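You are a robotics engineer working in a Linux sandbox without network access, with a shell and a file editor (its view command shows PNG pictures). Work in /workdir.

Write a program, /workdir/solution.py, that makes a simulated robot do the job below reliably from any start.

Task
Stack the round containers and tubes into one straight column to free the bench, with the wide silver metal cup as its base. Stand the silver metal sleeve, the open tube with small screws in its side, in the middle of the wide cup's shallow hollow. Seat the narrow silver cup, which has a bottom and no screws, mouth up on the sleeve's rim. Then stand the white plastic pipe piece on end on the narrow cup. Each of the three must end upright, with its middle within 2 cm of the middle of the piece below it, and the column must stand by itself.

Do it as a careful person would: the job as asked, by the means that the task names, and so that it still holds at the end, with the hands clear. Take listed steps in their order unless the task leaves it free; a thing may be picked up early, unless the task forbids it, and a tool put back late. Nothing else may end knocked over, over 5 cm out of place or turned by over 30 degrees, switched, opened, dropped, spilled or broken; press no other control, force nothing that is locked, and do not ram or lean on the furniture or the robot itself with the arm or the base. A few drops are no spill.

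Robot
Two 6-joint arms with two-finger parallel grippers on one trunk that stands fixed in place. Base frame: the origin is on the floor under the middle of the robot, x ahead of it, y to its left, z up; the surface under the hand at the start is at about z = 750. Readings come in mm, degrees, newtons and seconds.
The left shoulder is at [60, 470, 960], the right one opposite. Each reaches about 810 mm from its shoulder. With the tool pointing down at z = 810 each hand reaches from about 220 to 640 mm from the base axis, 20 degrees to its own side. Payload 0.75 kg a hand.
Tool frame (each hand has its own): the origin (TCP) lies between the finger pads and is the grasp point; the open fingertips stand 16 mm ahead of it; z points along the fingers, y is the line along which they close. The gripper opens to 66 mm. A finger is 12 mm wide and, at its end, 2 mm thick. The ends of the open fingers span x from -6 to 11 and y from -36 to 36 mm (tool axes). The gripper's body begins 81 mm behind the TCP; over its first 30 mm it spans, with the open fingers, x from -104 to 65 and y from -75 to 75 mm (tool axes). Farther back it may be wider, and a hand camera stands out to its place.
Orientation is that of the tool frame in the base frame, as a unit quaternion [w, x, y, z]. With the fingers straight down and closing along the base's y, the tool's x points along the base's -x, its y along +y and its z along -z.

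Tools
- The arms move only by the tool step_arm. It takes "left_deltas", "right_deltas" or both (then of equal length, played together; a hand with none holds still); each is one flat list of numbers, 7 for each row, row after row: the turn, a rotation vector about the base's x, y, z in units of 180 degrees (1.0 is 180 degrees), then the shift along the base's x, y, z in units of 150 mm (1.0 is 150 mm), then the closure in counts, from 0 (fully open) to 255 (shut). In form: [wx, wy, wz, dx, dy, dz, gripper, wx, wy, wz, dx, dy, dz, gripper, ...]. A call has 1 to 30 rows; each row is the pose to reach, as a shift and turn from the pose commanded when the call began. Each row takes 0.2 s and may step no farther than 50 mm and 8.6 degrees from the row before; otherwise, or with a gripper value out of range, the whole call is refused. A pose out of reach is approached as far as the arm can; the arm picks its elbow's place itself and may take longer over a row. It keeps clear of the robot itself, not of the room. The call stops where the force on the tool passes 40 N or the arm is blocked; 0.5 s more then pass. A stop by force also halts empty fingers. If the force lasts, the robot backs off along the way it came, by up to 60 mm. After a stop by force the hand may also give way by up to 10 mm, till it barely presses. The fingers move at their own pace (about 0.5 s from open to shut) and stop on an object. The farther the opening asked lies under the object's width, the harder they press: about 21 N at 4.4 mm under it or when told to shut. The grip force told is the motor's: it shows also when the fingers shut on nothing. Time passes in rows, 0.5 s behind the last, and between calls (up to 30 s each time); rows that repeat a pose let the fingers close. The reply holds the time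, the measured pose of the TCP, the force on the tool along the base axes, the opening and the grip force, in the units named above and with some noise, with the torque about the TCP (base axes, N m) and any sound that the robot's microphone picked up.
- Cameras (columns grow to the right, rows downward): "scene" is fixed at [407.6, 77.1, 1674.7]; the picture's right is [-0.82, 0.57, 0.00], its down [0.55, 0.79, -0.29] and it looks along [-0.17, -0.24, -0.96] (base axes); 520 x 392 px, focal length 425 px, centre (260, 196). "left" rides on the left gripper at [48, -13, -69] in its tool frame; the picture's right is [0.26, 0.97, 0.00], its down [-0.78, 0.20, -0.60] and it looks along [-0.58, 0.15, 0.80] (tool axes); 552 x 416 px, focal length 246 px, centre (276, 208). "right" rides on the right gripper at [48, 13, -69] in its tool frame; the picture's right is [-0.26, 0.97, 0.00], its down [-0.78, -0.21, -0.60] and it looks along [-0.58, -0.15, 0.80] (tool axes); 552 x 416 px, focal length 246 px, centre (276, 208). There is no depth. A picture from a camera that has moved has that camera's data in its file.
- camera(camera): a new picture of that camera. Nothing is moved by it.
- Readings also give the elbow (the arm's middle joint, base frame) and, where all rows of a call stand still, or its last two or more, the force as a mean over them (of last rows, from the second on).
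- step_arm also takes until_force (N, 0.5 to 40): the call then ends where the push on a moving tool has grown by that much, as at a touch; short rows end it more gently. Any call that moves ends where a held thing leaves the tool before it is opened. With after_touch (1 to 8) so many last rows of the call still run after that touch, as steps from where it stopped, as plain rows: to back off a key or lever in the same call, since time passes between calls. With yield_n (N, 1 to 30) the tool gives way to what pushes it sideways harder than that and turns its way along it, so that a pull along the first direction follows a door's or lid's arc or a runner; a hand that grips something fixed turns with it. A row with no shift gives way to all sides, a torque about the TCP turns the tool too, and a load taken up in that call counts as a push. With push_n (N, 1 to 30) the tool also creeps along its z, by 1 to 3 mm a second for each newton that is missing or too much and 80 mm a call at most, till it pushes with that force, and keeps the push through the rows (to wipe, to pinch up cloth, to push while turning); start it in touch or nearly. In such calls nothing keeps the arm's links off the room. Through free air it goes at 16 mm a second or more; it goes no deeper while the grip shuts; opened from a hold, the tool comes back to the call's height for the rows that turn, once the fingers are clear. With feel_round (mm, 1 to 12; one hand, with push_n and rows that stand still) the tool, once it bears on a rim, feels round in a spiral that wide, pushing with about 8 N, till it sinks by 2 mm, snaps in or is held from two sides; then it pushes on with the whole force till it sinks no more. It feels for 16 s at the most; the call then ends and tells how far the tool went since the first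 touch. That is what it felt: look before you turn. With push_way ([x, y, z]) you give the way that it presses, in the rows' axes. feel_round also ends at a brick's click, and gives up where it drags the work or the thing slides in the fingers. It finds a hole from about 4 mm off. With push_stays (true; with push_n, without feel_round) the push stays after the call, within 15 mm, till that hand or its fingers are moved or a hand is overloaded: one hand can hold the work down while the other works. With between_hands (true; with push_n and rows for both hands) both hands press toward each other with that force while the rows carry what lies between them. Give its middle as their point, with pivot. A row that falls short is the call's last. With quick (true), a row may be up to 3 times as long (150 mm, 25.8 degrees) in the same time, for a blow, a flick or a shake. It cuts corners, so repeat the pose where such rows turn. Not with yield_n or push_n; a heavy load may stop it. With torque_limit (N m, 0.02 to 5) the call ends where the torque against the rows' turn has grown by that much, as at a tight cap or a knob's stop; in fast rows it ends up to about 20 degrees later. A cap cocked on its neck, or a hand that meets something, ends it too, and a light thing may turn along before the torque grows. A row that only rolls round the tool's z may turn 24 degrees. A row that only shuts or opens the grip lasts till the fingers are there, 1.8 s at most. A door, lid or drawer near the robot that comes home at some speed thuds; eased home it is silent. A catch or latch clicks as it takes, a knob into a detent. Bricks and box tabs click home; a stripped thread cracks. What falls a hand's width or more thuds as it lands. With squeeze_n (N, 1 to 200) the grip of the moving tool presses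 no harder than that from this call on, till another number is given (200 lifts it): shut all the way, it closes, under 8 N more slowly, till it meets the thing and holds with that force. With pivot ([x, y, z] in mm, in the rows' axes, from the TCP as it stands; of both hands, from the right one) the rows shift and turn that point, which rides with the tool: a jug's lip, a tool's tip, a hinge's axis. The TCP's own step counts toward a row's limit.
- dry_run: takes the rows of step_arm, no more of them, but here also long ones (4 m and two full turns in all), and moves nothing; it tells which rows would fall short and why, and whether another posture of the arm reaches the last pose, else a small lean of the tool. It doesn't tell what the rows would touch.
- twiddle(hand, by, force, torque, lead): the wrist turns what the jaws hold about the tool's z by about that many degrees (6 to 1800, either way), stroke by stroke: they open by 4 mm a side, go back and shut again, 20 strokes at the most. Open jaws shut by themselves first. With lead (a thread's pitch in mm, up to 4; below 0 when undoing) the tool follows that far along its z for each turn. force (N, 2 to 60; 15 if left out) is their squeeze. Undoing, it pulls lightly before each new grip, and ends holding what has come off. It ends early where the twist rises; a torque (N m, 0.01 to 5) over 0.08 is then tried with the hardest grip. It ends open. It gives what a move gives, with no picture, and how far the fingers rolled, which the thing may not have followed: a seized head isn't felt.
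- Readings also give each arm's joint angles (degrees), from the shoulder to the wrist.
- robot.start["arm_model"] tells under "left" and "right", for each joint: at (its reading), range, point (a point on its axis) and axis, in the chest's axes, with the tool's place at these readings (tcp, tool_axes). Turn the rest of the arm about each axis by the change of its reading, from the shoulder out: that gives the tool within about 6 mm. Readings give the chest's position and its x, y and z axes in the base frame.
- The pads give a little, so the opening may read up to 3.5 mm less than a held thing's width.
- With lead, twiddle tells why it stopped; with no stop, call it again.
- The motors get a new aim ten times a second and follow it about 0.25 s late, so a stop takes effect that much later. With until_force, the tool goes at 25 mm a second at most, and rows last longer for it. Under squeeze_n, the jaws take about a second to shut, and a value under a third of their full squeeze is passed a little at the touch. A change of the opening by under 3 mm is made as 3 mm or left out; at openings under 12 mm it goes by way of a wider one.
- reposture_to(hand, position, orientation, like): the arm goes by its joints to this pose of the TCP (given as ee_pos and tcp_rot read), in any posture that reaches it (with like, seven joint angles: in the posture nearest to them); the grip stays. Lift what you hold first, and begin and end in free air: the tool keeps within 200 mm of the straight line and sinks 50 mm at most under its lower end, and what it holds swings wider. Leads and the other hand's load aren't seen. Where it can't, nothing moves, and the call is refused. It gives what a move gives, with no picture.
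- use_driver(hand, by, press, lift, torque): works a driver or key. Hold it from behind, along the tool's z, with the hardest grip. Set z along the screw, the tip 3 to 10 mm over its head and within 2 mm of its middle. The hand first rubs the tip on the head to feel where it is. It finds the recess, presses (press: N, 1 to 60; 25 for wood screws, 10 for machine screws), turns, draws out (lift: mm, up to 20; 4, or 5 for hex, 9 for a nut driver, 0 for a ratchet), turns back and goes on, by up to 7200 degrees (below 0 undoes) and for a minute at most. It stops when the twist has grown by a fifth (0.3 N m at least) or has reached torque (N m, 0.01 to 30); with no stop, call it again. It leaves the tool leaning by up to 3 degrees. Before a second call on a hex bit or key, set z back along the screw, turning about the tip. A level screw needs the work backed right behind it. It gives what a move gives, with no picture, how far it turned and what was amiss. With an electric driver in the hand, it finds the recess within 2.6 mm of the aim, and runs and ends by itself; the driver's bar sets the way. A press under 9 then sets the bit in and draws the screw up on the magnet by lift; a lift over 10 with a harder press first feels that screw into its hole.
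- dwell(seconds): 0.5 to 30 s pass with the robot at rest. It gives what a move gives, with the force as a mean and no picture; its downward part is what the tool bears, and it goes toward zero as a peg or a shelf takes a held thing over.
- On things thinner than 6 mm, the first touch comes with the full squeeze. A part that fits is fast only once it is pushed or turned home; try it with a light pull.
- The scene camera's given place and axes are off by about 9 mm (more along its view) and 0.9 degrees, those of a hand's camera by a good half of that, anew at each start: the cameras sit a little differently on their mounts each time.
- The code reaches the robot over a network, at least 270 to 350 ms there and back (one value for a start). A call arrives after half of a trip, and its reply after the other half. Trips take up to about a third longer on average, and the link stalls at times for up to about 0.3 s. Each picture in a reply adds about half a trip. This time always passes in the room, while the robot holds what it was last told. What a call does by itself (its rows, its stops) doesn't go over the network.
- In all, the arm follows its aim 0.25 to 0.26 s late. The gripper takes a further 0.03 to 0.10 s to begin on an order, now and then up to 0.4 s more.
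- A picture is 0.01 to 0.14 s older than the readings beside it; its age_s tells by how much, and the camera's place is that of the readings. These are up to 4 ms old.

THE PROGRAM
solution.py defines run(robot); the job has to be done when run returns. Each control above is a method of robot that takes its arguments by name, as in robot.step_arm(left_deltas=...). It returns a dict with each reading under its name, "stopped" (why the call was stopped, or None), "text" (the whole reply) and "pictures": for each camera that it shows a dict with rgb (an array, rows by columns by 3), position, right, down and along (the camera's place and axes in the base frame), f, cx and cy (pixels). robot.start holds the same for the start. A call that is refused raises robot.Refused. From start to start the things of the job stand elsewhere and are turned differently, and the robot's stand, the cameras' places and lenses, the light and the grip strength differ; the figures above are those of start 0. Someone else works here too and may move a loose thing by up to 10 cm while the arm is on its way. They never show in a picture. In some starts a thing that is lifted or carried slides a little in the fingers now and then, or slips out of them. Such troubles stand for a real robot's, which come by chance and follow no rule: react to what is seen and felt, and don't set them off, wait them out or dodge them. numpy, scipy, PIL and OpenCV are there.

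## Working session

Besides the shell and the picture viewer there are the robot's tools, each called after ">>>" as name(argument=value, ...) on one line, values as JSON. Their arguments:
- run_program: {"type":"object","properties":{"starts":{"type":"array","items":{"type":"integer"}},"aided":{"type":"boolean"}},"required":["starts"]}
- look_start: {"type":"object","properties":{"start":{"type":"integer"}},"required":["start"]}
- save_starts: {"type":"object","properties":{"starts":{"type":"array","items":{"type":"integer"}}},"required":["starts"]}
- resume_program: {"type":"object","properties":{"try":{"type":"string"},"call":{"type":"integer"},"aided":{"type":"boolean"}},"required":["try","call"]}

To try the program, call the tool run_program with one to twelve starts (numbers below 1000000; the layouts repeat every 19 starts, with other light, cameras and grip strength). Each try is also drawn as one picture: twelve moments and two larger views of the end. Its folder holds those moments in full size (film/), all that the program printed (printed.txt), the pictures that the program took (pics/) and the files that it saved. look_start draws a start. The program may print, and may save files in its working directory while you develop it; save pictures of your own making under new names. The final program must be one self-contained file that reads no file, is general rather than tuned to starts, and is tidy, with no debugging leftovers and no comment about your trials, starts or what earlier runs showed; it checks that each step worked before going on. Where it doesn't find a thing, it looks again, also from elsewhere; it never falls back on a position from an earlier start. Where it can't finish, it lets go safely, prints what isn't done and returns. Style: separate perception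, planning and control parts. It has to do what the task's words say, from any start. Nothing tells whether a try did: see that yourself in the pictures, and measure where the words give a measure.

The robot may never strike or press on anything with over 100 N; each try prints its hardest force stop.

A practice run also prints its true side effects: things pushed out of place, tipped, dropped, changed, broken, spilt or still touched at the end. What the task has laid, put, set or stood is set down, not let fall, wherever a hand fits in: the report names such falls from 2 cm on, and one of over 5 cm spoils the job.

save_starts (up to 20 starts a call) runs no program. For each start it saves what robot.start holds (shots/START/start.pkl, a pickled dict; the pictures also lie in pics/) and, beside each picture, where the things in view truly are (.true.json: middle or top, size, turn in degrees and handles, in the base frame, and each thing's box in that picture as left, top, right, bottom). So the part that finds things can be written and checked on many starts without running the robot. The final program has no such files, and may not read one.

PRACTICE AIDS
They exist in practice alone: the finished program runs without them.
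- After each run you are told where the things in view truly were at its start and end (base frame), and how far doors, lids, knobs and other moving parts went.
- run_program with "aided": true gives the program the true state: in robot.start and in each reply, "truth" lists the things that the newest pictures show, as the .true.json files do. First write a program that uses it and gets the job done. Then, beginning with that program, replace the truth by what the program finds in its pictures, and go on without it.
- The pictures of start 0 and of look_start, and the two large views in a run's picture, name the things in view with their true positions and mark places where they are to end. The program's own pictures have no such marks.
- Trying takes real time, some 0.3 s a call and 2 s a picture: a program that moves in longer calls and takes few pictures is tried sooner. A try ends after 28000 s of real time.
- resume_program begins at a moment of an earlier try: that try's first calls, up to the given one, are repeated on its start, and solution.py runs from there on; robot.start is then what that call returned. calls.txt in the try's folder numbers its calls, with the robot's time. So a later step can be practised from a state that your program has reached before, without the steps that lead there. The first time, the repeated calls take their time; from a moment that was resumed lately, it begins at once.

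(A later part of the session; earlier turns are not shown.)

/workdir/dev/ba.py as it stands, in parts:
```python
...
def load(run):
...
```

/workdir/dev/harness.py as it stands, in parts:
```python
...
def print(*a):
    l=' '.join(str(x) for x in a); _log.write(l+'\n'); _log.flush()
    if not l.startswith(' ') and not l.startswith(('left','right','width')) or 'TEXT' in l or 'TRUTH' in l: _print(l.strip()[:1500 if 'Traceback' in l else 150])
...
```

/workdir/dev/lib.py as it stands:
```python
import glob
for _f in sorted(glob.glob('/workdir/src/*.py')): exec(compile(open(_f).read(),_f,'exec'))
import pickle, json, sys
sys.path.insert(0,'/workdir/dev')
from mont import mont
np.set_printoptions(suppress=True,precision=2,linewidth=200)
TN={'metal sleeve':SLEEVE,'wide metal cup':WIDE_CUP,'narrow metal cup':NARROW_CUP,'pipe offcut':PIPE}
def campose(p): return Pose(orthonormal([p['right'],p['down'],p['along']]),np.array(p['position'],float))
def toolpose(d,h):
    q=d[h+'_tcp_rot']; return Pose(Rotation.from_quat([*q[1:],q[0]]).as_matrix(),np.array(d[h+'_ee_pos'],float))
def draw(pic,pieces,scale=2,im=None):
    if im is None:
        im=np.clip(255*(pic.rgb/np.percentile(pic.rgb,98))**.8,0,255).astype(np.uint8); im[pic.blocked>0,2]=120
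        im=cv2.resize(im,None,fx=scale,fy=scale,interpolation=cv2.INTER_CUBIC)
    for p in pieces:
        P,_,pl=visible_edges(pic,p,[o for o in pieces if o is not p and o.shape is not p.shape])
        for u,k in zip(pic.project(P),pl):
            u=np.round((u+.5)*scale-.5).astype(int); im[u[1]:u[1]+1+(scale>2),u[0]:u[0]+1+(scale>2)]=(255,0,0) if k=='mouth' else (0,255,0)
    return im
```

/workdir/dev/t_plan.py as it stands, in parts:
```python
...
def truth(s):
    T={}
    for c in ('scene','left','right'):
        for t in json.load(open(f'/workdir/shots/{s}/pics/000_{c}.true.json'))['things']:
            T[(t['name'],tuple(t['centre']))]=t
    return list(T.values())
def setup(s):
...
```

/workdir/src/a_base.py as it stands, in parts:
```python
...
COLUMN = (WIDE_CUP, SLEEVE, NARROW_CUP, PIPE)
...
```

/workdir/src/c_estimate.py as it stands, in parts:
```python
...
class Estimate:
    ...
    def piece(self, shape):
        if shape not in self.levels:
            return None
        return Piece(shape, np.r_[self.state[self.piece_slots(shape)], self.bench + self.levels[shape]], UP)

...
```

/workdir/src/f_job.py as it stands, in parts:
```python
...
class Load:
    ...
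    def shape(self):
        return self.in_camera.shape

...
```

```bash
                reply = self.robot.step_arm(**{f"{self.hand}_deltas": flat})
            except self.robot.Refused as refusal:
                return str(refusal)
''')
sub('src/e_arm.py','def send(self, start, aims, **options):','def send(self, start, aims):')
sub('src/e_arm.py','''        self.send(here, [here] * 3)
''','''        self.send(here, [here] * 3)

    def grips(self, shape):
        """Whether the fingers are shut on something as wide as this piece."""
        return self.closure > 0 and -4.0 < self.width - 2 * shape.radius < 1.5
''')
E
cat > src/f_job.py <<'E'
@dataclass
class Load:
    """A piece in a hand."""
    arm: Arm
    in_camera: Piece
    origin: np.ndarray

    @property
    def shape(self):
        return self.in_camera.shape

    @property
    def in_tool(self):
        return self.in_camera.moved(self.arm.estimate.mount(self.arm.hand))

    @property
    def piece(self):
        return self.in_tool.moved(self.arm.pose)


class Job:
    """Builds the column piece by piece.  After any trouble it looks at how things stand and goes on from there."""

    PATIENCE = 20     # troubles before giving up
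    OFF_CENTRE = 9.0  # a piece that ends farther off the one below it is set again

    def __init__(self, robot):
        self.robot = robot
        start = robot.start
        chest = Pose(orthonormal(start["chest axes"]), np.array(start["chest position"]))
        self.estimate = Estimate({hand: Chain(start["arm_model"][hand], chest) for hand in HANDS})
        self.tracker = Tracker(self.estimate)
        self.planner = Planner(self.estimate)
        self.arms = {hand: Arm(robot, hand, self.planner) for hand in HANDS}
        for hand, arm in self.arms.items():
            self.estimate.mounts[hand] = fit_mount(start["pictures"][hand], arm.read_mount, arm.width)[0]
        self.load = None

    # ---- the order of the work ----

    def work(self):
        troubles = 0
        while self.next_shape() and troubles < self.PATIENCE:
            try:
                self.recover()
                self.search()
                if self.next_shape():
                    self.load = self.load or self.fetch(self.next_shape())
                    self.deliver()
            except Trouble as trouble:
                print(f"Trying again: {trouble}.")
                troubles += 1

    def next_shape(self):
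        if self.load:
            return self.load.shape
        for shape, above in zip(COLUMN[1:], COLUMN[2:] + (None,)):
            covered = above is not None and self.tracker.offset(above) < np.inf
            if self.tracker.offset(shape) > self.OFF_CENTRE and not covered:
                return shape
        return None

    def recover(self):
        """Open and withdraw a hand that has lost its piece or never got hold of it."""
        if self.load and not self.load.arm.grips(self.load.shape):
            self.tracker.lose(self.load.shape, self.load.piece.top)
            self.load = None
        for arm in self.arms.values():
            if arm.closure and not self.load:
                arm.set_fingers(0)
                self.robot.dwell(seconds=1.0)
                self.withdraw(arm)

    def finish(self):
        """Leave the hands empty and clear, and tell how the job stands."""
        for step in (self.recover, self.put_back, *(lambda arm=arm: self.park(arm) for arm in self.arms.values())):
            try:
                step()
            except Trouble as trouble:
                print(f"While clearing the hands: {trouble}.")
        for shape in COLUMN[1:]:
            offset = self.tracker.offset(shape)
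            if offset <= 20:
                print(f"The {shape.name} stands {offset:.0f} mm from the middle of the {BELOW[shape].name}.")
            else:
                print(f"Not done: the {shape.name} does not stand in the middle of the {BELOW[shape].name}.")

    # ---- getting about ----

    def travel(self, arm, goal):
        level = self.planner.travel_level() + (self.load.shape.height if self.load else 0)
        over = [self.planner.within_reach(arm.hand, raised_to(pose, level)) for pose in (arm.pose, goal)]
        arm.go(*over, *([] if goal.apply(TIP)[2] >= level or self.load else [goal]), speed=120.0 if self.load else 200.0)

    def withdraw(self, arm):
        for distance, speed in ((35, 35.0), (STAND_OFF - 35, 90.0)):
            arm.go(self.planner.within_reach(arm.hand, backed_off(arm.pose, distance)), speed=speed)

    def park(self, arm):
        shoulder = arm.chain.shoulder
        goal = hand_pose(np.array([shoulder[0] + 190, 0.85 * shoulder[1], self.estimate.bench + 300]), 0, 0)
        if np.linalg.norm(arm.pose.p - goal.p) > 60:
            self.travel(arm, goal)

    def make_way_for(self, hand):
        for other in HANDS:
            if other != hand:
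                self.park(self.arms[other])
        return self.arms[hand]

    # ---- looking ----

    def missing(self):
        shapes = [BELOW[self.load.shape]] if self.load else COLUMN
        return [shape for shape in shapes if self.estimate.piece(shape) is None]

    def overview(self):
        if self.missing():
            shot = self.robot.camera(camera="scene")["pictures"]["scene"]
            self.tracker.overview(Picture(shot, read_camera(shot)), self.missing())

    def search(self):
        """Look from one place after another until it is known where the pieces are."""
        self.overview()
        if not self.missing():
            return
        around = self.tracker.last_places.get(self.missing()[0], np.mean(BENCH_AREA, axis=1).tolist() + [0])
        for hand, pose in self.planner.sweep([self.load.arm.hand] if self.load else HANDS, np.array(around)):
            arm = self.make_way_for(hand)
            self.travel(arm, pose)
            self.tracker.scan(arm.view(), self.load and self.load.piece)
            self.overview()
            if not self.missing():
                return
        raise Trouble(f"the {self.missing()[0].name} is nowhere to be seen")

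    def look_at(self, arm, shape, around=False):
        """Check that the piece is where it should be; with `around`, also what kind it is and what else is in view."""
        view, expected = arm.view(), self.estimate.piece(shape)
        seen = around and shape in self.tracker.scan(view)
        if not seen and self.estimate.piece(shape) and not self.tracker.follow(view, shape):
            self.tracker.lose(shape)
        piece = self.estimate.piece(shape)
        if piece is None or (not around and apart(piece.top, expected.top) > 12):
            self.withdraw(arm)
            self.tracker.scan(arm.view())
            raise Trouble(f"the {shape.name} is not where it was")
        return piece

    def look_past_load(self):
        """See how the held piece lies in the hand and where the piece below it is; tells whether that was in view."""
        load, view = self.load, self.load.arm.view()
        in_camera = self.tracker.in_hand(view, load.in_camera)
        if in_camera is None:
            raise Trouble(f"the {load.shape.name} is not to be seen in the hand")
        load.in_camera = in_camera
        return view, self.tracker.follow(view, BELOW[load.shape], load.piece)

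    # ---- taking a piece ----

    def choose_grip(self, shape, former=None):
        if self.estimate.piece(shape) is None or self.estimate.piece(BELOW[shape]) is None:
            raise Trouble("a piece is not where it was")
        return self.planner.grip(self.estimate.piece(shape), self.tracker.seat(shape), self.tracker.screws(shape), former)

    def approach(self, shape):
        """Look at the column and then at the piece, until a hand stands over the piece with a grip that suits both."""
        grip, hand, gaps = self.choose_grip(shape), None, []
        for _ in range(8):
            if grip.hand != hand:
                hand, gaps = grip.hand, [LOOK_OFF, STAND_OFF]
                arm = self.make_way_for(hand)
                pose = self.planner.lookout(hand, self.estimate.piece(BELOW[shape]).top, 130.0)
                if pose:
                    self.travel(arm, pose)
                    self.look_at(arm, BELOW[shape], around=True)
                    self.choose_grip(shape, grip)
            before = self.estimate.piece(shape)
            self.travel(arm, self.planner.within_reach(hand, backed_off(grip.pose(before), gaps[0])))
            piece = self.look_at(arm, shape, around=True)
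            former, grip = grip, self.choose_grip(shape, grip)
            print(grip.hand, grip.tilt / DEG, grip.heading / DEG, self.planner.cost, self.tracker.screws(shape), self.tracker.screw_votes.max())  # DEV
            if len(gaps) > 1:
                gaps.pop(0)
            elif grip.resembles(former) and apart(piece.top, before.top) < 15:
                return arm, grip
        raise Trouble(f"no steady way to take the {shape.name} was found")

    def fetch(self, shape):
        arm, grip = self.approach(shape)
        piece = self.estimate.piece(shape)
        for gap in (55, 32):
            arm.go(backed_off(grip.pose(piece), gap), speed=60.0)
            arm.settle(backed_off(grip.pose(piece), gap), 1.5, 3.0)
            piece = self.look_at(arm, shape)
        arm.settle(backed_off(grip.pose(piece), 30), 0.8, 2.0)
        for gap in (13, 0):
            goal = backed_off(grip.pose(piece), gap)
            arm.go(goal, speed=25.0)
            if arm.pose.p[2] - goal.p[2] > 5:
                self.withdraw(arm)
                raise Trouble(f"a finger came down on the {shape.name}")
        arm.settle(goal, 1.5, 2.5, tries=2)
        held = self.look_at(arm, shape).moved(arm.pose.inverse())
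        arm.set_fingers(255)
        print("width", arm.width, "held", held.top, held.axis)  # DEV
        if not arm.grips(shape):
            self.tracker.lose(shape)
            raise Trouble(f"the fingers did not shut on the {shape.name}")
        self.estimate.forget(shape)
        held = replace(held, top=held.top * [1, 0, 1])
        return Load(arm, held.moved(self.estimate.mount(arm.hand).inverse()), piece.foot)

    # ---- setting it down ----

    def lift(self):
        arm = self.load.arm
        goal = raised_to(arm.pose, self.planner.carry_level(self.load.shape), self.load.in_tool.foot)
        arm.go(arm.pose.toward(goal, 0.25), speed=35.0)
        arm.go(goal, speed=70.0)

    def over(self, seat, heading):
        held = self.load.in_tool
        return raised_to(place_pose(held, seat, heading), self.planner.carry_level(held.shape), held.foot)

    def deliver(self):
        load, arm, shape, base = self.load, self.load.arm, self.load.shape, BELOW[self.load.shape]
        self.lift()
        view, _ = self.look_past_load()
        heading = self.planner.placing(arm.hand, load.in_tool, self.tracker.seat(shape))[1]
        if heading is None:
            self.put_back()
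            raise Trouble(f"the {arm.hand} hand cannot reach the column with the {shape.name}")
        over = self.over(self.tracker.seat(shape), heading)
        for pose in islice(self.planner.side_views(view, load.in_tool, self.estimate.piece(base), over), 2):
            arm.go(pose, speed=110.0)
            if self.look_past_load()[1]:
                break
        else:
            self.tracker.lose(base)
            raise Trouble(f"the {base.name} is not where it was")
        arm.go(self.over(self.tracker.seat(shape), heading), speed=60.0)
        if fits_closely(shape):
            self.lead_in(heading)
        else:
            self.hover(heading, sinks(shape) + 9)
        self.lower(self.tracker.seat(shape), heading)
        self.let_go(column_level(shape))
        self.tracker.placed.add(shape)
        self.look_at(arm, shape)

    def hover(self, heading, height, ahead=0.0, lean=0.0):
        """Hold the piece at this height over its seat, and correct that by what the camera shows."""
        load, base = self.load, BELOW[self.load.shape]

        def goal():
            return place_pose(load.in_tool, self.tracker.seat(load.shape) + height * UP + ahead * forward(heading), heading, lean)

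        load.arm.go(goal(), speed=35.0)
        for _ in range(3):
            before = goal()
            load.arm.settle(before, 1.0, 2.0, tries=3)
            if not self.look_past_load()[1]:
                raise Trouble(f"the {base.name} is not to be seen under the {load.shape.name}")
            if np.linalg.norm(goal().p - before.p) < 2.0:
                break
        load.arm.settle(goal(), 0.7, 1.5, tries=4)

    def lead_in(self, heading):
        """A close fit goes in leaning, low edge first; that edge centres the cup, and the piece is righted in it."""
        load, depth = self.load, sinks(self.load.shape)
        self.hover(heading, depth + 10, 4.0, ENTRY_LEAN)
        mouth = self.tracker.seat(load.shape) + depth * UP
        path = ((3.0, 3.0, 1.0), (-1.0, -1.0, 1.0), (-5.0, -1.5, 0.9), (-13.0, -1.0, 0.0))
        for height, ahead, share in path:
            load.arm.go(place_pose(load.in_tool, mouth + height * UP + ahead * forward(heading), heading, share * ENTRY_LEAN), speed=15.0)
            print("   entry", height, load.piece.foot - mouth)  # DEV
            if load.piece.foot[2] - mouth[2] > height + 4:
                raise Trouble(f"the {load.shape.name} caught on the rim")

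    def lower(self, seat, heading):
        """Lower the piece until it stands on the seat."""
        load = self.load
        if load.piece.foot[2] - seat[2] > 12:
            load.arm.go(place_pose(load.in_tool, seat + 7 * UP, heading), speed=25.0)
            load.arm.settle(place_pose(load.in_tool, seat + 6 * UP, heading), 1.0, 2.0, tries=2)
        for _ in range(3):
            load.arm.go(place_pose(load.in_tool, seat - 1.5 * UP, heading), speed=15.0)
            load.in_camera = self.tracker.in_hand(load.arm.view(), load.in_camera) or load.in_camera
            print("   lower", load.piece.foot - seat, load.piece.axis[:2] / DEG, load.arm.force)  # DEV
            if load.piece.foot[2] - seat[2] < 1.5 and angle_between(load.piece.axis, UP) < 5 * DEG:
                return
        if load.piece.foot[2] - seat[2] > 5:
            raise Trouble(f"the {load.shape.name} does not come down on its seat")

    def let_go(self, level):
        load, self.load = self.load, None
        self.estimate.put(load.shape, load.piece.foot, level, 3.0)
        load.arm.set_fingers(0)
        self.withdraw(load.arm)

    def put_back(self):
        """Stand the held piece, if there is one, on the bench again."""
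        if self.load:
            self.lift()
            spot, heading = self.planner.free_spot(self.load.arm.hand, self.load.in_tool, self.load.origin)
            self.load.arm.go(self.over(spot, heading), speed=100.0)
            self.lower(spot, heading)
            self.let_go(self.load.shape.height)


def run(robot):
    job = Job(robot)
    job.work()
    job.finish()
E
python - <<'E'
import os; os.chdir('/workdir')
s=open('dev/harness.py').read()
s=s.replace('''_picture=Arm.picture
def _picture2(self):
    p=_picture(self); p.number=_spy.n; p.fits=[]; _pics.append(p); p.hand=self.hand; p.tool=self.pose; p.width=self.width; p.pose0=p.pose
    return p
Arm.picture=_picture2''','''_picture=Arm.view
def _picture2(self):
    v=_picture(self); p=v.picture; p.number=_spy.n; p.fits=[]; _pics.append(p); p.hand=self.hand; p.tool=self.pose; p.width=self.width; p.pose0=p.pose
    return v
Arm.view=_picture2''')
s=s.replace('def _absorb2(self,hand,joints,picture,sighting,*a,**k):\n    ok=_absorb(self,hand,joints,picture,sighting,*a,**k)','def _absorb2(self,view,sighting,*a,**k):\n    ok=_absorb(self,view,sighting,*a,**k)')
s=s.replace("if old and np.linalg.norm(np.subtract(old['centre'],t['centre']))>1.8 and t['centre'][2]<800 : print('   TRUTH moved',t['name'],old['centre'],t['centre'],t['tilt'])",
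"if old and np.linalg.norm(np.subtract(old['centre'],t['centre']))>1.8 and not (_job and _job[0].load and _job[0].load.shape is _TN[t['name']]): print(f'   [{s.n}] TRUTH moved',t['name'],old['centre'],t['centre'],t['tilt'],old['yaw'],t['yaw'])")
s=s.replace("_spy=None;","_job=[]\n_init=Job.__init__\ndef _init2(self,r):\n    _job.append(self); _init(self,r)\nJob.__init__=_init2\n_events=[]\n_print=print\ndef print(*a):\n    l=' '.join(str(x) for x in a); _log.write(l+'\\n'); _log.flush()\n    if not l.startswith(' ') and not l.startswith(('left','right','width')) or 'TEXT' in l or 'TRUTH' in l: _print(l.strip()[:1500 if 'Traceback' in l else 150])\n_log=open('log.txt','w')\n_spy=None;")
open('dev/harness.py','w').write(s)
E
cat > dev/t_plan.py <<'E'
exec(open('/workdir/dev/lib.py').read())
import time
def truth(s):
    T={}
    for c in ('scene','left','right'):
        for t in json.load(open(f'/workdir/shots/{s}/pics/000_{c}.true.json'))['things']:
            T[(t['name'],tuple(t['centre']))]=t
    return list(T.values())
def setup(s):
    for s2 in (s,s+19,s+38):
        T=truth(s2)
        if len({t['name'] for t in T}&set(TN))==4: break
    st=pickle.load(open(f'/workdir/shots/{s2}/start.pkl','rb'))
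    chest=Pose(orthonormal(st['chest axes']),np.array(st['chest position']))
    E=Estimate({h:Chain(st['arm_model'][h],chest) for h in HANDS})
    for h in HANDS: E.mounts[h]=toolpose(st,h).inverse()@campose(st['pictures'][h])
    clutter=[Piece(Shape('b',t['size'][2],t['size'][0]/2,0,0,()),np.array(t['centre'])+[0,0,t['size'][2]/2],UP) for t in T if 'brush' in t['name']]
    for t in T:
        if t['name'] in TN: E.put(TN[t['name']],t['centre'],TN[t['name']].height,1)
        if t['name']=='metal sleeve': scr=(t['yaw']+90)*DEG
    return E,clutter,scr
if __name__=='__main__':
  for s in range(19):
    E,clutter,scr=setup(s)
    P=Planner(E); K=Tracker(E); line=f'{s:2d} W{E.piece(WIDE_CUP).top[:2]} '
    t0=time.time()
    for base,sh in zip(COLUMN,COLUMN[1:]):
        seat=K.seat(sh); pc=E.piece(sh)
        try:
            g=P.grip(pc,seat,scr if sh is SLEEVE else None)
            pk=g.pose(pc); held=pc.moved(pk.inverse()); h2=P.placing(g.hand,held,seat)[1]; pl=place_pose(held,seat,h2)
            o=hand_outline(E.mount(g.hand).p)
            cl=min(c.distance(p.apply(o)).min() for c in clutter for p in (pk,pl))
            line+=f'| {g.hand[0]} t{g.tilt/DEG:.0f} h{g.heading/DEG:4.0f},{h2/DEG:4.0f} c{P.cost:4.1f} cl{cl:4.0f} {"" if P.lookout(g.hand,E.piece(base).top,130) else "NOLOOK"}'
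        except Trouble: line+='| FAIL '
        E.put(sh,seat,column_level(sh),1)
    print(line,'%.1fs'%(time.time()-t0),len(list(P.sweep(HANDS,seat))))
E
export OMP_NUM_THREADS=1 OPENBLAS_NUM_THREADS=1; python dev/t_plan.py; dev/build.sh dev
```

```text
 0 W[314. -79.] | r t10 h   8,  47 c 0.5 cl  99 | l t20 h -16, -55 c 0.7 cl 193 | l t25 h -42, -55 c 0.8 cl 142  0.4s 17
 1 W[401. -62.] | r t15 h  60,  40 c 1.0 cl  79 | l t25 h -59, -47 c 1.1 cl 131 | l t30 h -13, -57 c 1.9 cl 129  0.6s 17
 2 W[471.  69.] | l t35 h -67, -24 c 3.1 cl 140 | l t15 h -29, -34 c 0.2 cl 145 | l t20 h -48, -34 c 0.4 cl 168  0.5s 17
 3 W[422. -20.] | r t15 h  88,  41 c 1.3 cl  92 | l t20 h -68, -44 c 1.0 cl 143 | l t25 h -27, -54 c 1.0 cl 139  0.5s 17
 4 W[289. -33.] | r t10 h  34,  52 c 0.5 cl  84 | l t15 h -34, -56 c 0.4 cl 199 | l t15 h -40, -56 c 0.4 cl 131  0.3s 17
 5 W[ 327. -122.] | r t15 h  34,  42 c 0.2 cl  28 | l t30 h -30, -56 c 1.5 cl 192 | r t10 h  37,  42 c 1.4 cl 110  0.5s 17
 6 W[480. -50.] | r t15 h  28,  35 c 0.2 cl  46 | l t35 h-114, -51 c 6.3 cl 146 | r t30 h  58,  35 c 2.1 cl 128  0.8s 17
 7 W[336. -51.] | r t10 h  38,  47 c 0.5 cl  96 | l t15 h -22, -52 c 0.4 cl 152 | l t20 h -21, -52 c 0.8 cl 194  0.3s 17
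 8 W[249. -40.] | l t20 h -59, -60 c 0.7 cl  45 | l t15 h -34, -60 c 0.4 cl 164 | l t15 h -40, -60 c 0.4 cl  96  0.3s 17
 9 W[497. -16.] | r t25 h  67,  36 c 1.3 cl  82 | l t30 h  -9, -48 c 1.9 cl 164 | r t30 h  32,  46 c 1.5 cl 131  0.8s 17
10 W[454.  35.] | r t25 h  -7,  52 c 1.6 cl 122 | l t15 h -34, -38 c 0.4 cl 163 | l t20 h -51, -38 c 0.4 cl 162  0.6s 17
11 W[490. -73.] | r t15 h  30,  33 c 0.2 cl  28 | r t25 h  57,  33 c 1.0 cl 128 | r t20 h  39,  33 c 0.3 cl 138  0.4s 17
12 W[336. -17.] | r t15 h  75,  49 c 1.2 cl 107 | l t20 h -47, -50 c 0.4 cl  84 | l t20 h -61, -50 c 0.6 cl 206  0.4s 17
13 W[ 382. -120.] | r t10 h  36,  37 c 0.5 cl 112 | r t20 h  76,  37 c 1.8 cl 146 | r t20 h  19,  37 c 1.2 cl 154  0.8s 17
14 W[340. -55.] | r t15 h  60,  46 c 1.0 cl  20 | l t15 h -40, -52 c 0.3 cl 210 | l t20 h -36, -62 c 0.6 cl 216  0.3s 17
15 W[447. -95.] | r t10 h  48,  34 c 0.5 cl  60 | l t35 h -74, -56 c 3.7 cl  99 | r t20 h  53,  34 c 0.4 cl  89  0.6s 17
16 W[456. -99.] | r t15 h  50,  33 c 0.3 cl  49 | l t40 h -90, -55 c 5.8 cl  60 | l t40 h  -8, -55 c 6.6 cl  66  0.9s 17
17 W[447. -27.] | l t25 h -54, -42 c 0.8 cl 129 | l t20 h -83, -52 c 2.3 cl 155 | l t30 h  -5, -52 c 1.8 cl 157  0.7s 17
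18 W[300. -28.] | r t15 h  44,  51 c 0.4 cl  87 | l t10 h -37, -54 c 0.6 cl 148 | l t15 h -41, -54 c 0.4 cl 181  0.4s 17
1537 solution.py
```

>>> run_program(starts=[0,4,16], aided=true)

```text
start 0: the program ran to its end; ended at 402 s after 256 calls; force stops 0; side effects: none; picture: runs/016_start0/film.png
truly, at the start (base frame, mm): metal sleeve middle [354.0, -311.0, 781.0], turned -118.0 degrees; wide metal cup middle [314.0, -79.0, 783.0], turned -104.0 degrees; narrow metal cup middle [372.0, 149.0, 776.0], turned -161.0 degrees; pipe offcut middle [434.0, -2.0, 787.0], turned -21.0 degrees; rough brush middle [596.0, -369.0, 911.0], turned 60.0 degrees; rough brush middle [594.0, -370.0, 865.0], turned 10.0 degrees; rear set screw middle [385.0, -328.0, 790.0], turned to 0.0 degrees (shut 0.0, open 360.0); trimmed brush middle [586.0, -184.0, 869.0], turned 21.0 degrees; trimmed brush middle [585.0, -185.0, 835.0], turned -16.0 degrees; rough brush middle [592.0, -371.0, 819.0], turned -40.0 degrees; trimmed brush middle [586.0, -187.0, 801.0], turned -53.0 degrees; rough brush middle [589.0, -372.0, 773.0], turned -90.0 degrees; trimmed brush middle [585.0, -188.0, 767.0], turned -90.0 degrees; dark fibre wad middle [785.0, -455.0, 1001.0]; rough brush middle [768.0, -542.0, 1013.0], turned -70.0 degrees; fibre wad middle [663.0, -519.0, 779.0]
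truly, at the end (base frame, mm): metal sleeve middle [312.0, -80.0, 817.0], turned -82.0 degrees; wide metal cup middle [314.0, -79.0, 783.0], turned -104.0 degrees; narrow metal cup middle [370.0, 149.0, 776.0], turned -160.0 degrees; pipe offcut middle [434.0, -2.0, 787.0], turned -21.0 degrees; rough brush middle [596.0, -369.0, 911.0], turned 60.0 degrees; rough brush middle [594.0, -370.0, 865.0], turned 10.0 degrees; cardboard sheet middle [520.0, 423.0, 752.0], turned -90.0 degrees; rough brush middle [592.0, -371.0, 819.0], turned -40.0 degrees; trimmed brush middle [586.0, -184.0, 869.0], turned 21.0 degrees; rough brush middle [589.0, -372.0, 773.0], turned -90.0 degrees
truly, parts that move: rear set screw turns from 0 (shut) to 360 (open) degrees: 0 at the start, 0 to 0 on the way, 0 at the end; front set screw turns from 0 (shut) to 360 (open) degrees: 0 at the start, 0 to 0 on the way, 0 at the end
[9] TRUTH moved metal sleeve [354.0, -311.0, 781.0] [435.0, -307.0, 781.0] 0 -118.0 -124.0
Trying again: the sleeve is not where it was.
[65] TRUTH moved narrow metal cup [372.0, 149.0, 776.0] [374.0, 149.0, 776.0] 0 -161.0 -161.0
Trying again: the sleeve is not to be seen under the narrow cup.
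Trying again: the sleeve is not to be seen under the narrow cup.
Trying again: the sleeve is not to be seen under the narrow cup.
Trying again: the sleeve is not to be seen under the narrow cup.
Trying again: the sleeve is not to be seen under the narrow cup.
Trying again: the sleeve is not to be seen under the narrow cup.
Trying again: the sleeve is not to be seen under the narrow cup.
Trying again: the sleeve is not to be seen under the narrow cup.
Trying again: the sleeve is not to be seen under the narrow cup.
Trying again: the sleeve is not to be seen under the narrow cup.
Trying again: the sleeve is not to be seen under the narrow cup.
Trying again: the sleeve is not to be seen under the narrow cup.
Trying again: the sleeve is not to be seen under the narrow cup.
Trying again: the sleeve is not to be seen under the narrow cup.
Trying again: the sleeve is not to be seen under the narrow cup.
Trying again: the sleeve is not to be seen under the narrow cup.
Trying again: the sleeve is not to be seen under the narrow cup.
Trying again: the sleeve is not to be seen under the narrow cup.
Trying again: the sleeve is not to be seen under the narrow cup.
The sleeve stands 4 mm from the middle of the wide cup.
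Not done: the narrow cup does not stand in the middle of the sleeve.
Not done: the pipe piece does not stand in the middle of the narrow cup.
calls 256 clock 401.8 cpu 34

start 4: the program did not end by itself; ended at 1652 s after 1010 calls; force stops 0; side effects: sleeve tipped; picture: runs/016_start4/film.png
truly, at the start (base frame, mm): metal sleeve middle [360.0, -265.0, 781.0], turned 113.0 degrees; wide metal cup middle [289.0, -33.0, 783.0], turned -48.0 degrees; narrow metal cup middle [375.0, 169.0, 776.0], turned -85.0 degrees; pipe offcut middle [413.0, 46.0, 787.0], turned -136.0 degrees; trimmed brush middle [586.0, -134.0, 869.0], turned 21.0 degrees; trimmed brush middle [585.0, -135.0, 835.0], turned -16.0 degrees; rough brush middle [596.0, -319.0, 911.0], turned 60.0 degrees; trimmed brush middle [586.0, -137.0, 801.0], turned -53.0 degrees; rough brush middle [594.0, -320.0, 865.0], turned 10.0 degrees; trimmed brush middle [585.0, -138.0, 767.0], turned -90.0 degrees
truly, at the end (base frame, mm): metal sleeve middle [380.0, -93.0, 778.0], turned 17.0 degrees; wide metal cup middle [289.0, -33.0, 783.0], turned -48.0 degrees; narrow metal cup middle [375.0, 169.0, 776.0], turned -85.0 degrees; pipe offcut middle [413.0, 46.0, 787.0], turned -136.0 degrees; rough brush middle [596.0, -319.0, 911.0], turned 60.0 degrees; rough brush middle [594.0, -320.0, 865.0], turned 10.0 degrees; cardboard sheet middle [520.0, 473.0, 752.0], turned -90.0 degrees; rough brush middle [592.0, -321.0, 819.0], turned -40.0 degrees; rear set screw middle [344.0, -95.0, 774.0], turned to 0.0 degrees (shut 0.0, open 360.0)
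truly, parts that move: front set screw turns from 0 (shut) to 360 (open) degrees: 0 at the start, 0 to 0 on the way, 0 at the end; rear set screw turns from 0 (shut) to 360 (open) degrees: 0 at the start, 0 to 0 on the way, 0 at the end; clamp screw turns from 0 (shut) to 180 (open) degrees: 180 at the start, 180 to 180 on the way, 180 at the end; tare key slides from 0 (shut) to 2 (open) mm: -0 at the start, -0 to -0 on the way, -0 at the end
[9] TRUTH moved metal sleeve [360.0, -265.0, 781.0] [413.0, -198.0, 781.0] 0 113.0 112.0
Trying again: the sleeve is not where it was.
Trying again: the right arm was stopped: stopped in row 9 (right hand): the held thing left the tool; the commanded pose is now the measured one.
Trying again: the sleeve is nowhere to be seen.
Trying again: the sleeve is nowhere to be seen.
Trying again: the sleeve is nowhere to be seen.
Trying again: the sleeve is nowhere to be seen.
Trying again: the sleeve is nowhere to be seen.
Trying again: the sleeve is nowhere to be seen.
Trying again: the sleeve is nowhere to be seen.
Trying again: the sleeve is nowhere to be seen.
Trying again: the sleeve is nowhere to be seen.
Trying again: the sleeve is nowhere to be seen.
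Trying again: the sleeve is nowhere to be seen.
Trying again: the sleeve is nowhere to be seen.
Trying again: the sleeve is nowhere to be seen.
Trying again: the sleeve is nowhere to be seen.
Trying again: the sleeve is nowhere to be seen.
Trying again: the sleeve is nowhere to be seen.
Trying again: the sleeve is nowhere to be seen.
Trying again: the sleeve is nowhere to be seen.
Not done: the sleeve does not stand in the middle of the wide cup.
Not done: the narrow cup does not stand in the middle of the sleeve.
Not done: the pipe piece does not stand in the middle of the narrow cup.
calls 1010 clock 1651.5 cpu 466

start 16: the program did not end by itself; ended at 873 s after 591 calls; force stops 0; side effects: cup small tipped; picture: runs/016_start16/film.png
truly, at the start (base frame, mm): metal sleeve middle [384.0, -198.0, 781.0], turned -6.0 degrees; wide metal cup middle [456.0, -99.0, 783.0], turned 169.0 degrees; narrow metal cup middle [394.0, 191.0, 776.0], turned -54.0 degrees; pipe offcut middle [294.0, 212.0, 787.0], turned 28.0 degrees; trimmed brush middle [586.0, -134.0, 869.0], turned 21.0 degrees; trimmed brush middle [585.0, -135.0, 835.0], turned -16.0 degrees; trimmed brush middle [586.0, -137.0, 801.0], turned -53.0 degrees; trimmed brush middle [585.0, -138.0, 767.0], turned -90.0 degrees; rough brush middle [596.0, -319.0, 911.0], turned 60.0 degrees; cardboard sheet middle [520.0, 473.0, 752.0], turned -90.0 degrees; small spanner middle [649.0, 318.0, 752.0], turned -89.0 degrees; rough brush middle [594.0, -320.0, 865.0], turned 10.0 degrees
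truly, at the end (base frame, mm): metal sleeve middle [458.0, -99.0, 817.0], turned -18.0 degrees; wide metal cup middle [456.0, -99.0, 783.0], turned 169.0 degrees; narrow metal cup middle [479.0, 183.0, 781.0], turned -99.0 degrees; pipe offcut middle [294.0, 212.0, 787.0], turned 28.0 degrees; cardboard sheet middle [520.0, 473.0, 752.0], turned -90.0 degrees
truly, parts that move: front set screw turns from 0 (shut) to 360 (open) degrees: 0 at the start, 0 to 0 on the way, 0 at the end; rear set screw turns from 0 (shut) to 360 (open) degrees: 0 at the start, 0 to 0 on the way, 0 at the end; clamp screw turns from 0 (shut) to 180 (open) degrees: 180 at the start, 180 to 180 on the way, 180 at the end; tare key slides from 0 (shut) to 2 (open) mm: -0 at the start, -0 to -0 on the way, -0 at the end
Trying again: the right arm was stopped: stopped in row 6 (right hand): the held thing left the tool; the commanded pose is now the measured one.
[38] TRUTH moved metal sleeve [377.0, -192.0, 781.0] [367.0, -193.0, 781.0] 0 -3.0 -3.0
[39] TRUTH moved metal sleeve [367.0, -193.0, 781.0] [322.0, -193.0, 781.0] 0 -3.0 -2.0
[40] TRUTH moved metal sleeve [322.0, -193.0, 781.0] [296.0, -193.0, 781.0] 0 -2.0 -2.0
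[100] TRUTH moved narrow metal cup [394.0, 191.0, 776.0] [392.0, 192.0, 776.0] 0 -54.0 -54.0
Trying again: the left arm was stopped: stopped in row 8 (left hand): the held thing left the tool; the commanded pose is now the measured one.
Trying again: the narrow cup is nowhere to be seen.
Trying again: the narrow cup is nowhere to be seen.
Trying again: the narrow cup is nowhere to be seen.
Trying again: the narrow cup is nowhere to be seen.
Trying again: the narrow cup is nowhere to be seen.
Trying again: the narrow cup is nowhere to be seen.
Trying again: the narrow cup is nowhere to be seen.
Trying again: the narrow cup is nowhere to be seen.
```

```bash
cd /workdir && cat > dev/slips.py <<'E'
import pickle,sys,glob,numpy as np
np.set_printoptions(suppress=True,precision=1,linewidth=200)
N=('metal sleeve','narrow metal cup','pipe offcut')
for d in sys.argv[1:]:
    try: L=pickle.load(open(d+'/log.pkl','rb'))
    except Exception as e: print(d,'no log'); continue
    g=None
    for i,(n,k,o) in enumerate(L):
        if n!='step_arm': continue
        h=list(k)[0].split('_')[0]; c=k[h+'_deltas'][6]
        if c and g is None: g=(i,o['clock'],np.array(o[h+'_ee_pos']),o[h+'_grip_width'],o[h+'_gripper_force'])
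        if o['stopped'] and 'left the tool' in o['stopped']:
            print(d,h,'grasp call',g[0],'w',g[3],'F',g[4],'slip call',i,'after %.1fs'%(o['clock']-g[1]),'moved',np.array(o[h+'_ee_pos'])-g[2],o['stopped'][:18],'of',len(k[h+'_deltas'])//7,'at',g[2])
        if not c: g=None
E
python dev/slips.py runs/00[89]* runs/01*; ls runs/016_start4 | head; grep -n -B12 -A12 "left the tool" runs/016_start4/log.txt | cut -c1-200 | head -60; sed -n 30,50p runs/016_start4/calls.txt | cut -c1-200
```

```text
runs/009_start0 left grasp call 56 w 60.5 F 20.4 slip call 57 after 2.8s moved [-2.3 -1.5 68.9] stopped in row 7 ( of 12 at [372.6 151.2 796.2]
runs/016_start16 no log
runs/016_start4 no log
calls.txt
film
film.png
log.pkl
log.txt
pics
printed.txt
solution.py
40-   [23] settle r err [ 2.05 -1.46 -0.91] lead [-1.  1. -1. -1. -1.  1.]
41-   [24] settle r err [ 0.71 -1.15 -1.51] lead [ 1.   -0.89  1.    1.   -0.36  1.  ]
42-   [25] fit sleeve d=104 slack 4.0 top [ 407.57 -193.57  811.82] shift [ 0.37 -0.21 -0.09] lean [-0.05 -0.02] m0.95 b0.80 seen1.00
43-      absorb True [ 0.37 -0.21 -0.09] [ 0.02 -0.05] chi2 0.8 -> [ 407.24 -193.43  811.79]
44-   [25] settle r err [-0.55 -0.59  0.77] lead [ 1.   -0.89  1.    1.   -0.36  1.  ]
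45-   [26] settle r err [1.96 1.37 2.23] lead [-1.    0.86 -1.    1.   -1.    1.  ]
46-   [27] settle r err [-0.62 -0.02 -1.37] lead [ 1.  1.  1. -1.  1.  1.]
47-   [29] settle r err [-0.03 -2.05  0.58] lead [ 0.02  1.   -1.   -1.   -1.    1.  ]
48-   [30] settle r err [ 0.02 -0.76 -1.22] lead [ 1.  1. -1.  1.  1.  1.]
49-   [31] fit sleeve d=77 slack 4.0 top [ 407.43 -193.08  812.07] shift [0.19 0.36 0.28] lean [ 0.14 -0.13] m0.91 b0.80 seen0.96
50-      absorb True [0.19 0.36 0.28] [0.13 0.14] chi2 1.0 -> [ 407.58 -193.13  811.67]
51-width 55.2 held [-0.29 -0.17 -5.83] [-0.25  0.   -0.97]
52:   STOPPED stopped in row 9 (right hand): the held thing left the tool; the commanded pose is now the measured one
53:Trying again: the right arm was stopped: stopped in row 9 (right hand): the held thing left the tool; the commanded pose is now the measured one.
54-   [41] identified pipe piece [405.25  51.99 822.12] m1.08 b0.98 seen1.00 ('off', array([-7.76,  6.19, -2.38]))
55-      absorb True [ 0.93  1.79 -2.55] [0.31 0.01] chi2 1.5 -> [404.5   50.73 824.85]
56-   [44] identified pipe piece [404.76  52.03 823.14] m1.05 b0.92 seen1.00 ('off', array([-8.27,  6.26, -1.36]))
57-      absorb True [ 0.27  1.3  -1.71] [0.36 0.05] chi2 1.1 -> [404.61  50.97 824.97]
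58-   [47] identified wide cup [282.25 -29.83 815.8 ] m0.67 b0.84 seen1.00 ('off', array([-6.82,  3.08, -0.2 ]))
59-      absorb True [-0.11 -0.6  -0.17] [-0.16  0.14] chi2 0.3 -> [282.45 -29.11 815.98]
60-   [62] identified pipe piece [409.5   54.67 820.13] m1.17 b0.88 seen1.00 ('off', array([-3.78,  8.62, -4.37]))
61-   [62] identified narrow cup [366.03 174.72 801.18] m1.08 b0.79 seen1.00 ('off', array([-9.11,  5.79, -0.82]))
62-   [62] identified wide cup [282.42 -29.29 815.72] m0.81 b0.86 seen1.00 ('off', array([-6.45,  3.77, -0.28]))
63-      absorb True [ 4.82  3.49 -4.85] [-0.07  0.43] chi2 2.8 -> [404.84  51.44 825.04]
64-      absorb True [ 0.29  0.66 -0.13] [0.16 0.28] chi2 0.2 -> [365.4  174.39 802.02]
65-      absorb True [-0.33 -0.31  0.21] [ 0.1  -0.27] chi2 0.3 -> [282.56 -28.96 815.98]
30 56.1 s step_arm
31 56.4 s camera
32 58.4 s step_arm
33 60.4 s step_arm
34 63.6 s step_arm
35 65.4 s step_arm
36 67.2 s dwell
37 69.9 s step_arm
38 71.8 s step_arm
39 72.1 s camera
40 74.1 s step_arm
41 74.4 s camera
42 75.7 s camera
43 77.8 s step_arm
44 78.1 s camera
45 79.5 s camera
46 81.7 s step_arm
47 82.0 s camera
48 83.0 s camera
49 85.9 s step_arm
50 86.2 s camera
```

```bash
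cd /workdir && grep -n -B22 -A3 -m1 "not to be seen under" runs/016_start0/log.txt | cut -c1-200; tail -3 runs/016_start16/printed.txt
```

```text
82-   [58] settle l err [-1.8  -0.13  0.21] lead [-1.  1. -1. -1. -1.  1.]
83-   [59] settle l err [ 0.71 -0.36  0.17] lead [-1.    1.   -1.   -0.32  1.    0.13]
84-   [60] fit narrow cup d=93 slack 4.0 top [364.44 154.83 803.36] shift [-0.27 -0.24 -0.06] lean [ 0.08 -0.04] m0.93 b0.82 seen1.00
85-      absorb True [-0.27 -0.24 -0.06] [0.04 0.08] chi2 0.8 -> [364.74 155.09 803.43]
86-   [60] settle l err [0.59 0.57 1.9 ] lead [-1.    1.   -1.   -0.32  1.    0.13]
87-   [61] settle l err [-0.59  0.21 -1.09] lead [ 1.    1.    1.   -0.73 -1.   -0.23]
88-   [63] settle l err [ 1.32 -0.57  1.02] lead [-1.   1.  -1.   0.2 -1.  -1. ]
89-   [64] fit narrow cup d=67 slack 4.0 top [365.15 154.58 803.92] shift [ 0.41 -0.5   0.48] lean [ 0.   -0.02] m0.93 b0.77 seen0.86
90-      absorb True [ 0.41 -0.5   0.48] [ 0.02 -0.  ] chi2 2.0 -> [365.58 154.54 803.27]
91-   [65] TRUTH moved narrow metal cup [372.0, 149.0, 776.0] [374.0, 149.0, 776.0] 0 -161.0 -161.0
92-width 60.5 held [ 1.54 -0.81 -4.78] [-0.26  0.   -0.97]
93-   [68] fit narrow cup d=67 slack 6.0 top [366.94 154.85 919.31] shift [-0.4   0.33 -0.18] lean [-0.34  0.2 ] m0.89 b0.62 seen0.85
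94-   [68] fit sleeve: none
95-   [68] fit sleeve: none
96-   [70] fit narrow cup d=67 slack 6.0 top [350.64   5.95 945.97] shift [-0.03 -0.    0.01] lean [-0.06  0.17] m0.83 b0.73 seen0.85
97-   [70] fit sleeve d=177 slack 5.0 top [305.94 -73.99 849.42] shift [-0.08 -0.97  0.15] lean [-0.24 -0.3 ] m0.85 b0.73 seen1.00
98-      absorb True [-0.08 -0.97  0.15] [ 0.3  -0.24] chi2 0.8 -> [306.32 -73.25 849.29]
99-   [72] settle l err [-0.29  0.23 -0.05] lead [ 0.58  0.99  1.    1.   -1.   -1.  ]
100-   [73] fit narrow cup d=70 slack 6.0 top [306.94 -73.01 905.95] shift [ 0.44 -0.36 -4.04] lean [ 0.1  -0.27] m0.57 b0.54 seen0.86
101-   [73] fit narrow cup d=69 slack 6.0 top [306.29 -72.26 905.98] shift [-0.23  0.37  3.99] lean [-0.69  0.77] m0.85 b0.81 seen0.86
102-   [73] fit sleeve: none
103-   [73] fit sleeve: none
104:Trying again: the sleeve is not to be seen under the narrow cup.
105-   [76] fit narrow cup d=69 slack 6.0 top [306.33 -72.06 920.78] shift [-0.    0.    0.01] lean [-0.71  0.77] m0.85 b0.81 seen0.86
106-   [76] fit sleeve: none
107-   [76] fit sleeve: none
Trying again: the narrow cup is nowhere to be seen.
Trying again: the narrow cup is nowhere to be seen.
Trying again: the narrow cup is nowhere to be seen.
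```

```bash
cd /workdir && ls runs/016_start4/pics | head -30; ls runs/016_start4/pics | wc -l; ls runs/016_start16/pics | wc -l; du -sh runs/016*; df -h . | tail -1; cat runs/016_start4/pics/$(ls runs/016_start4/pics | grep json | sed -n 14p)
```

```text
000_left.json
000_left.png
000_right.json
000_right.png
000_scene.json
000_scene.png
001_scene.json
001_scene.png
005_right.json
005_right.png
008_right.json
008_right.png
010_right.json
010_right.png
014_right.json
014_right.png
018_right.json
018_right.png
020_right.json
020_right.png
023_right.json
023_right.png
025_right.json
025_right.png
028_right.json
028_right.png
031_right.json
031_right.png
039_right.json
039_right.png
1290
692
109M	runs/016_start0
104M	runs/016_start16
595M	runs/016_start4
/dev/vda        252G  2.8G   79G   4% /
{"position": [342.8, -221.9, 890.9], "right": [-0.2359, 0.9696, 0.0652], "down": [0.624, 0.0997, 0.7749], "along": [0.7449, 0.2235, -0.6286], "f": 246.4, "cx": 276.0, "cy": 208.0, "age_s": 0.043}
```

View /workdir/runs/016_start4/film.png

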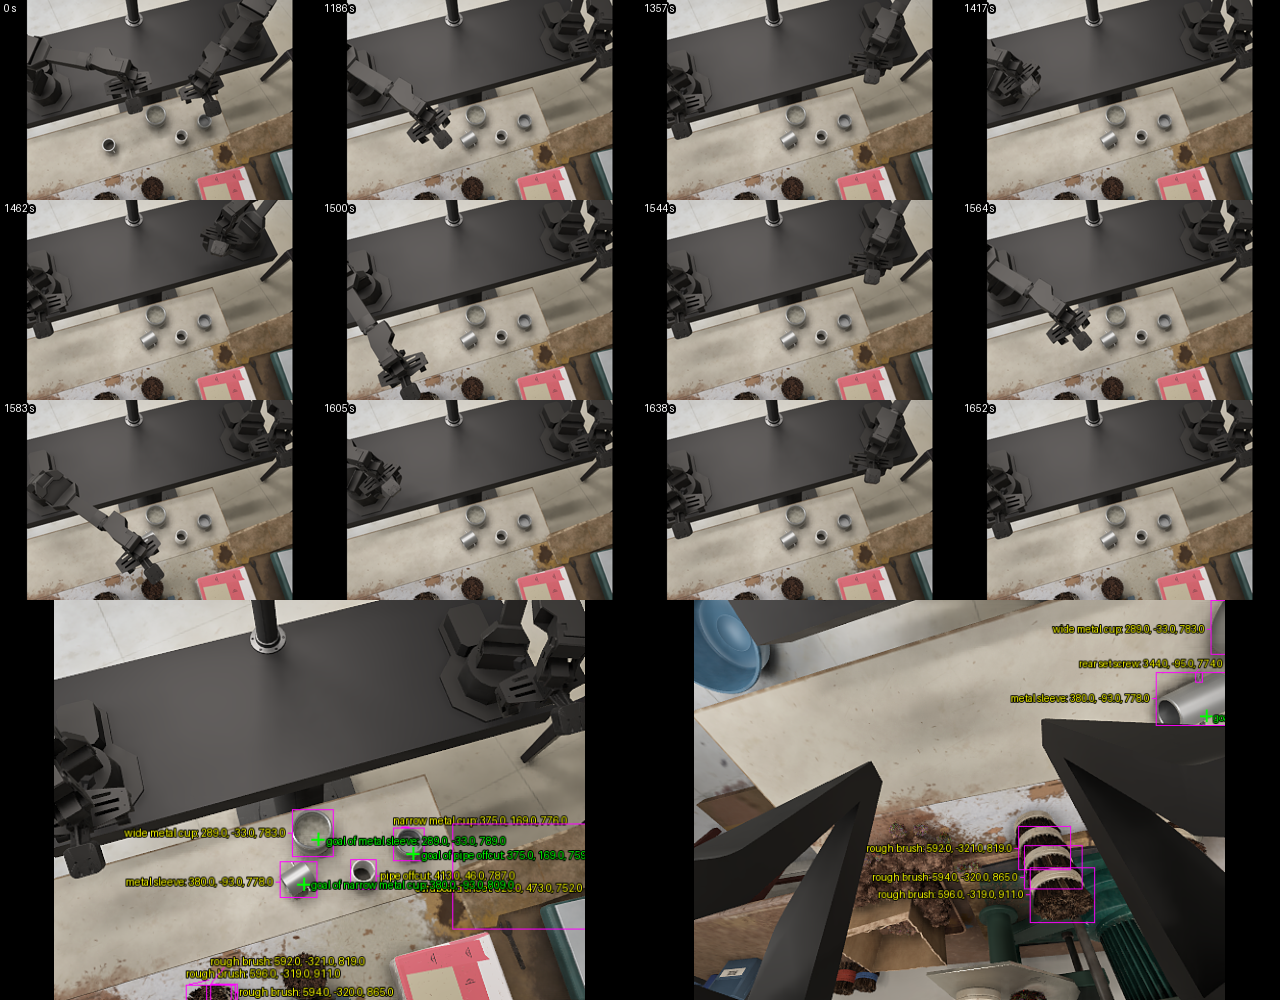

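```bash
cd /workdir && export OMP_NUM_THREADS=1 OPENBLAS_NUM_THREADS=1 && cat > dev/t_lay.py <<'E'
exec(open('/workdir/dev/t_plan.py').read().split("if __name__")[0])
for s in range(19):
    E,clutter,scr=setup(s)
    T=truth(s)
    b=sorted({(round(c.top[0]-c.shape.radius),round(c.top[1]),round(c.shape.radius)) for c in clutter if c.top[2]>870 and c.top[2]<950})
    print(s,[tuple(int(v) for v in E.piece(sh).top[:2]) for sh in COLUMN],b[:4])
names={}
for s in range(19):
    T=truth(s); ref=[t for t in T if t['name']=='trimmed brush' and abs(t['centre'][2]-869)<2]
    if not ref: continue
    for t in T:
        if t['name'] not in TN and 'screw' not in t['name']: names.setdefault((t['name'],round(t['centre'][2])),(np.round(np.array(t['centre'])-ref[0]['centre']+[586,-184,869]),t['size']))
for k,v in names.items(): print(k,v)
st=pickle.load(open(f'/workdir/shots/0/start.pkl','rb')); print(st['arm_model']['left']['range'])
E
python dev/t_lay.py; ls runs/016_start16/pics | grep png | sed -n '40,64p' | tr '\n' ' '
```

```text
0 [(314, -79), (354, -311), (372, 149), (434, -2)] [(544, -184, 42), (552, -370, 42), (554, -369, 42)]
1 [(401, -62), (392, -281), (464, 145), (329, 115)] [(544, -134, 42), (552, -320, 42), (554, -319, 42)]
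2 [(471, 69), (331, -159), (414, 185), (321, 46)] [(544, -134, 42), (552, -320, 42), (554, -319, 42)]
3 [(422, -20), (306, -192), (394, 213), (385, 116)] [(544, -134, 42), (552, -320, 42), (554, -319, 42)]
4 [(289, -33), (360, -265), (375, 169), (413, 46)] [(544, -134, 42), (552, -320, 42), (554, -319, 42)]
5 [(327, -122), (425, -223), (432, 34), (447, -56)] [(544, -234, 42), (552, -420, 42), (554, -419, 42)]
6 [(480, -50), (449, -161), (484, 66), (396, 78)] [(594, -184, 42)]
7 [(336, -51), (369, -231), (437, 130), (311, 160)] [(544, -134, 42), (552, -320, 42), (554, -319, 42)]
8 [(249, -40), (381, -64), (399, 146), (413, 46)] [(494, -134, 42), (502, -320, 42), (504, -319, 42)]
9 [(497, -16), (431, -188), (334, 160), (393, -48)] [(594, -184, 42), (602, -370, 42), (604, -369, 42)]
10 [(454, 35), (347, -286), (300, 138), (341, -39)] [(544, -184, 42), (552, -370, 42), (554, -369, 42)]
11 [(490, -73), (482, -231), (408, 69), (372, -114)] [(594, -234, 42), (602, -420, 42), (604, -419, 42)]
12 [(336, -17), (348, -179), (473, 26), (358, 108)] [(544, -134, 42), (552, -320, 42), (554, -319, 42)]
13 [(382, -120), (289, -230), (312, 108), (351, 6)] [(544, -234, 42), (552, -420, 42), (554, -419, 42)]
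14 [(340, -55), (502, -215), (419, 174), (433, 86)] [(594, -184, 42), (602, -370, 42), (604, -369, 42)]
15 [(447, -95), (290, -211), (473, 75), (324, 55)] [(544, -184, 42), (552, -370, 42), (554, -369, 42)]
16 [(456, -99), (384, -198), (394, 191), (294, 212)] [(544, -134, 42), (552, -320, 42), (554, -319, 42)]
17 [(447, -27), (334, -92), (472, 83), (375, 156)] [(544, -184, 42), (552, -370, 42), (554, -369, 42)]
18 [(300, -28), (301, -143), (303, 207), (346, 116)] [(494, -134, 42), (504, -319, 42)]
143_scene.png 145_left.png 146_scene.png 148_left.png 149_scene.png 151_left.png 152_scene.png 154_left.png 155_scene.png 157_left.png 158_scene.png 161_right.png 162_scene.png 164_right.png 165_scene.png 167_right.png 168_scene.png 170_right.png 171_scene.png 173_right.png 174_scene.png 176_right.png 177_scene.png 179_right.png 180_scene.png Traceback (most recent call last):
  File "/workdir/dev/t_lay.py", line 12, in <module>
    if t['name'] not in TN and 'screw' not in t['name']: names.setdefault((t['name'],round(t['centre'][2])),(np.round(np.array(t['centre'])-ref[0]['centre']+[586,-184,869]),t['size']))
                                                                                                                                                                             ~^^^^^^^^
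KeyError: 'size'
```

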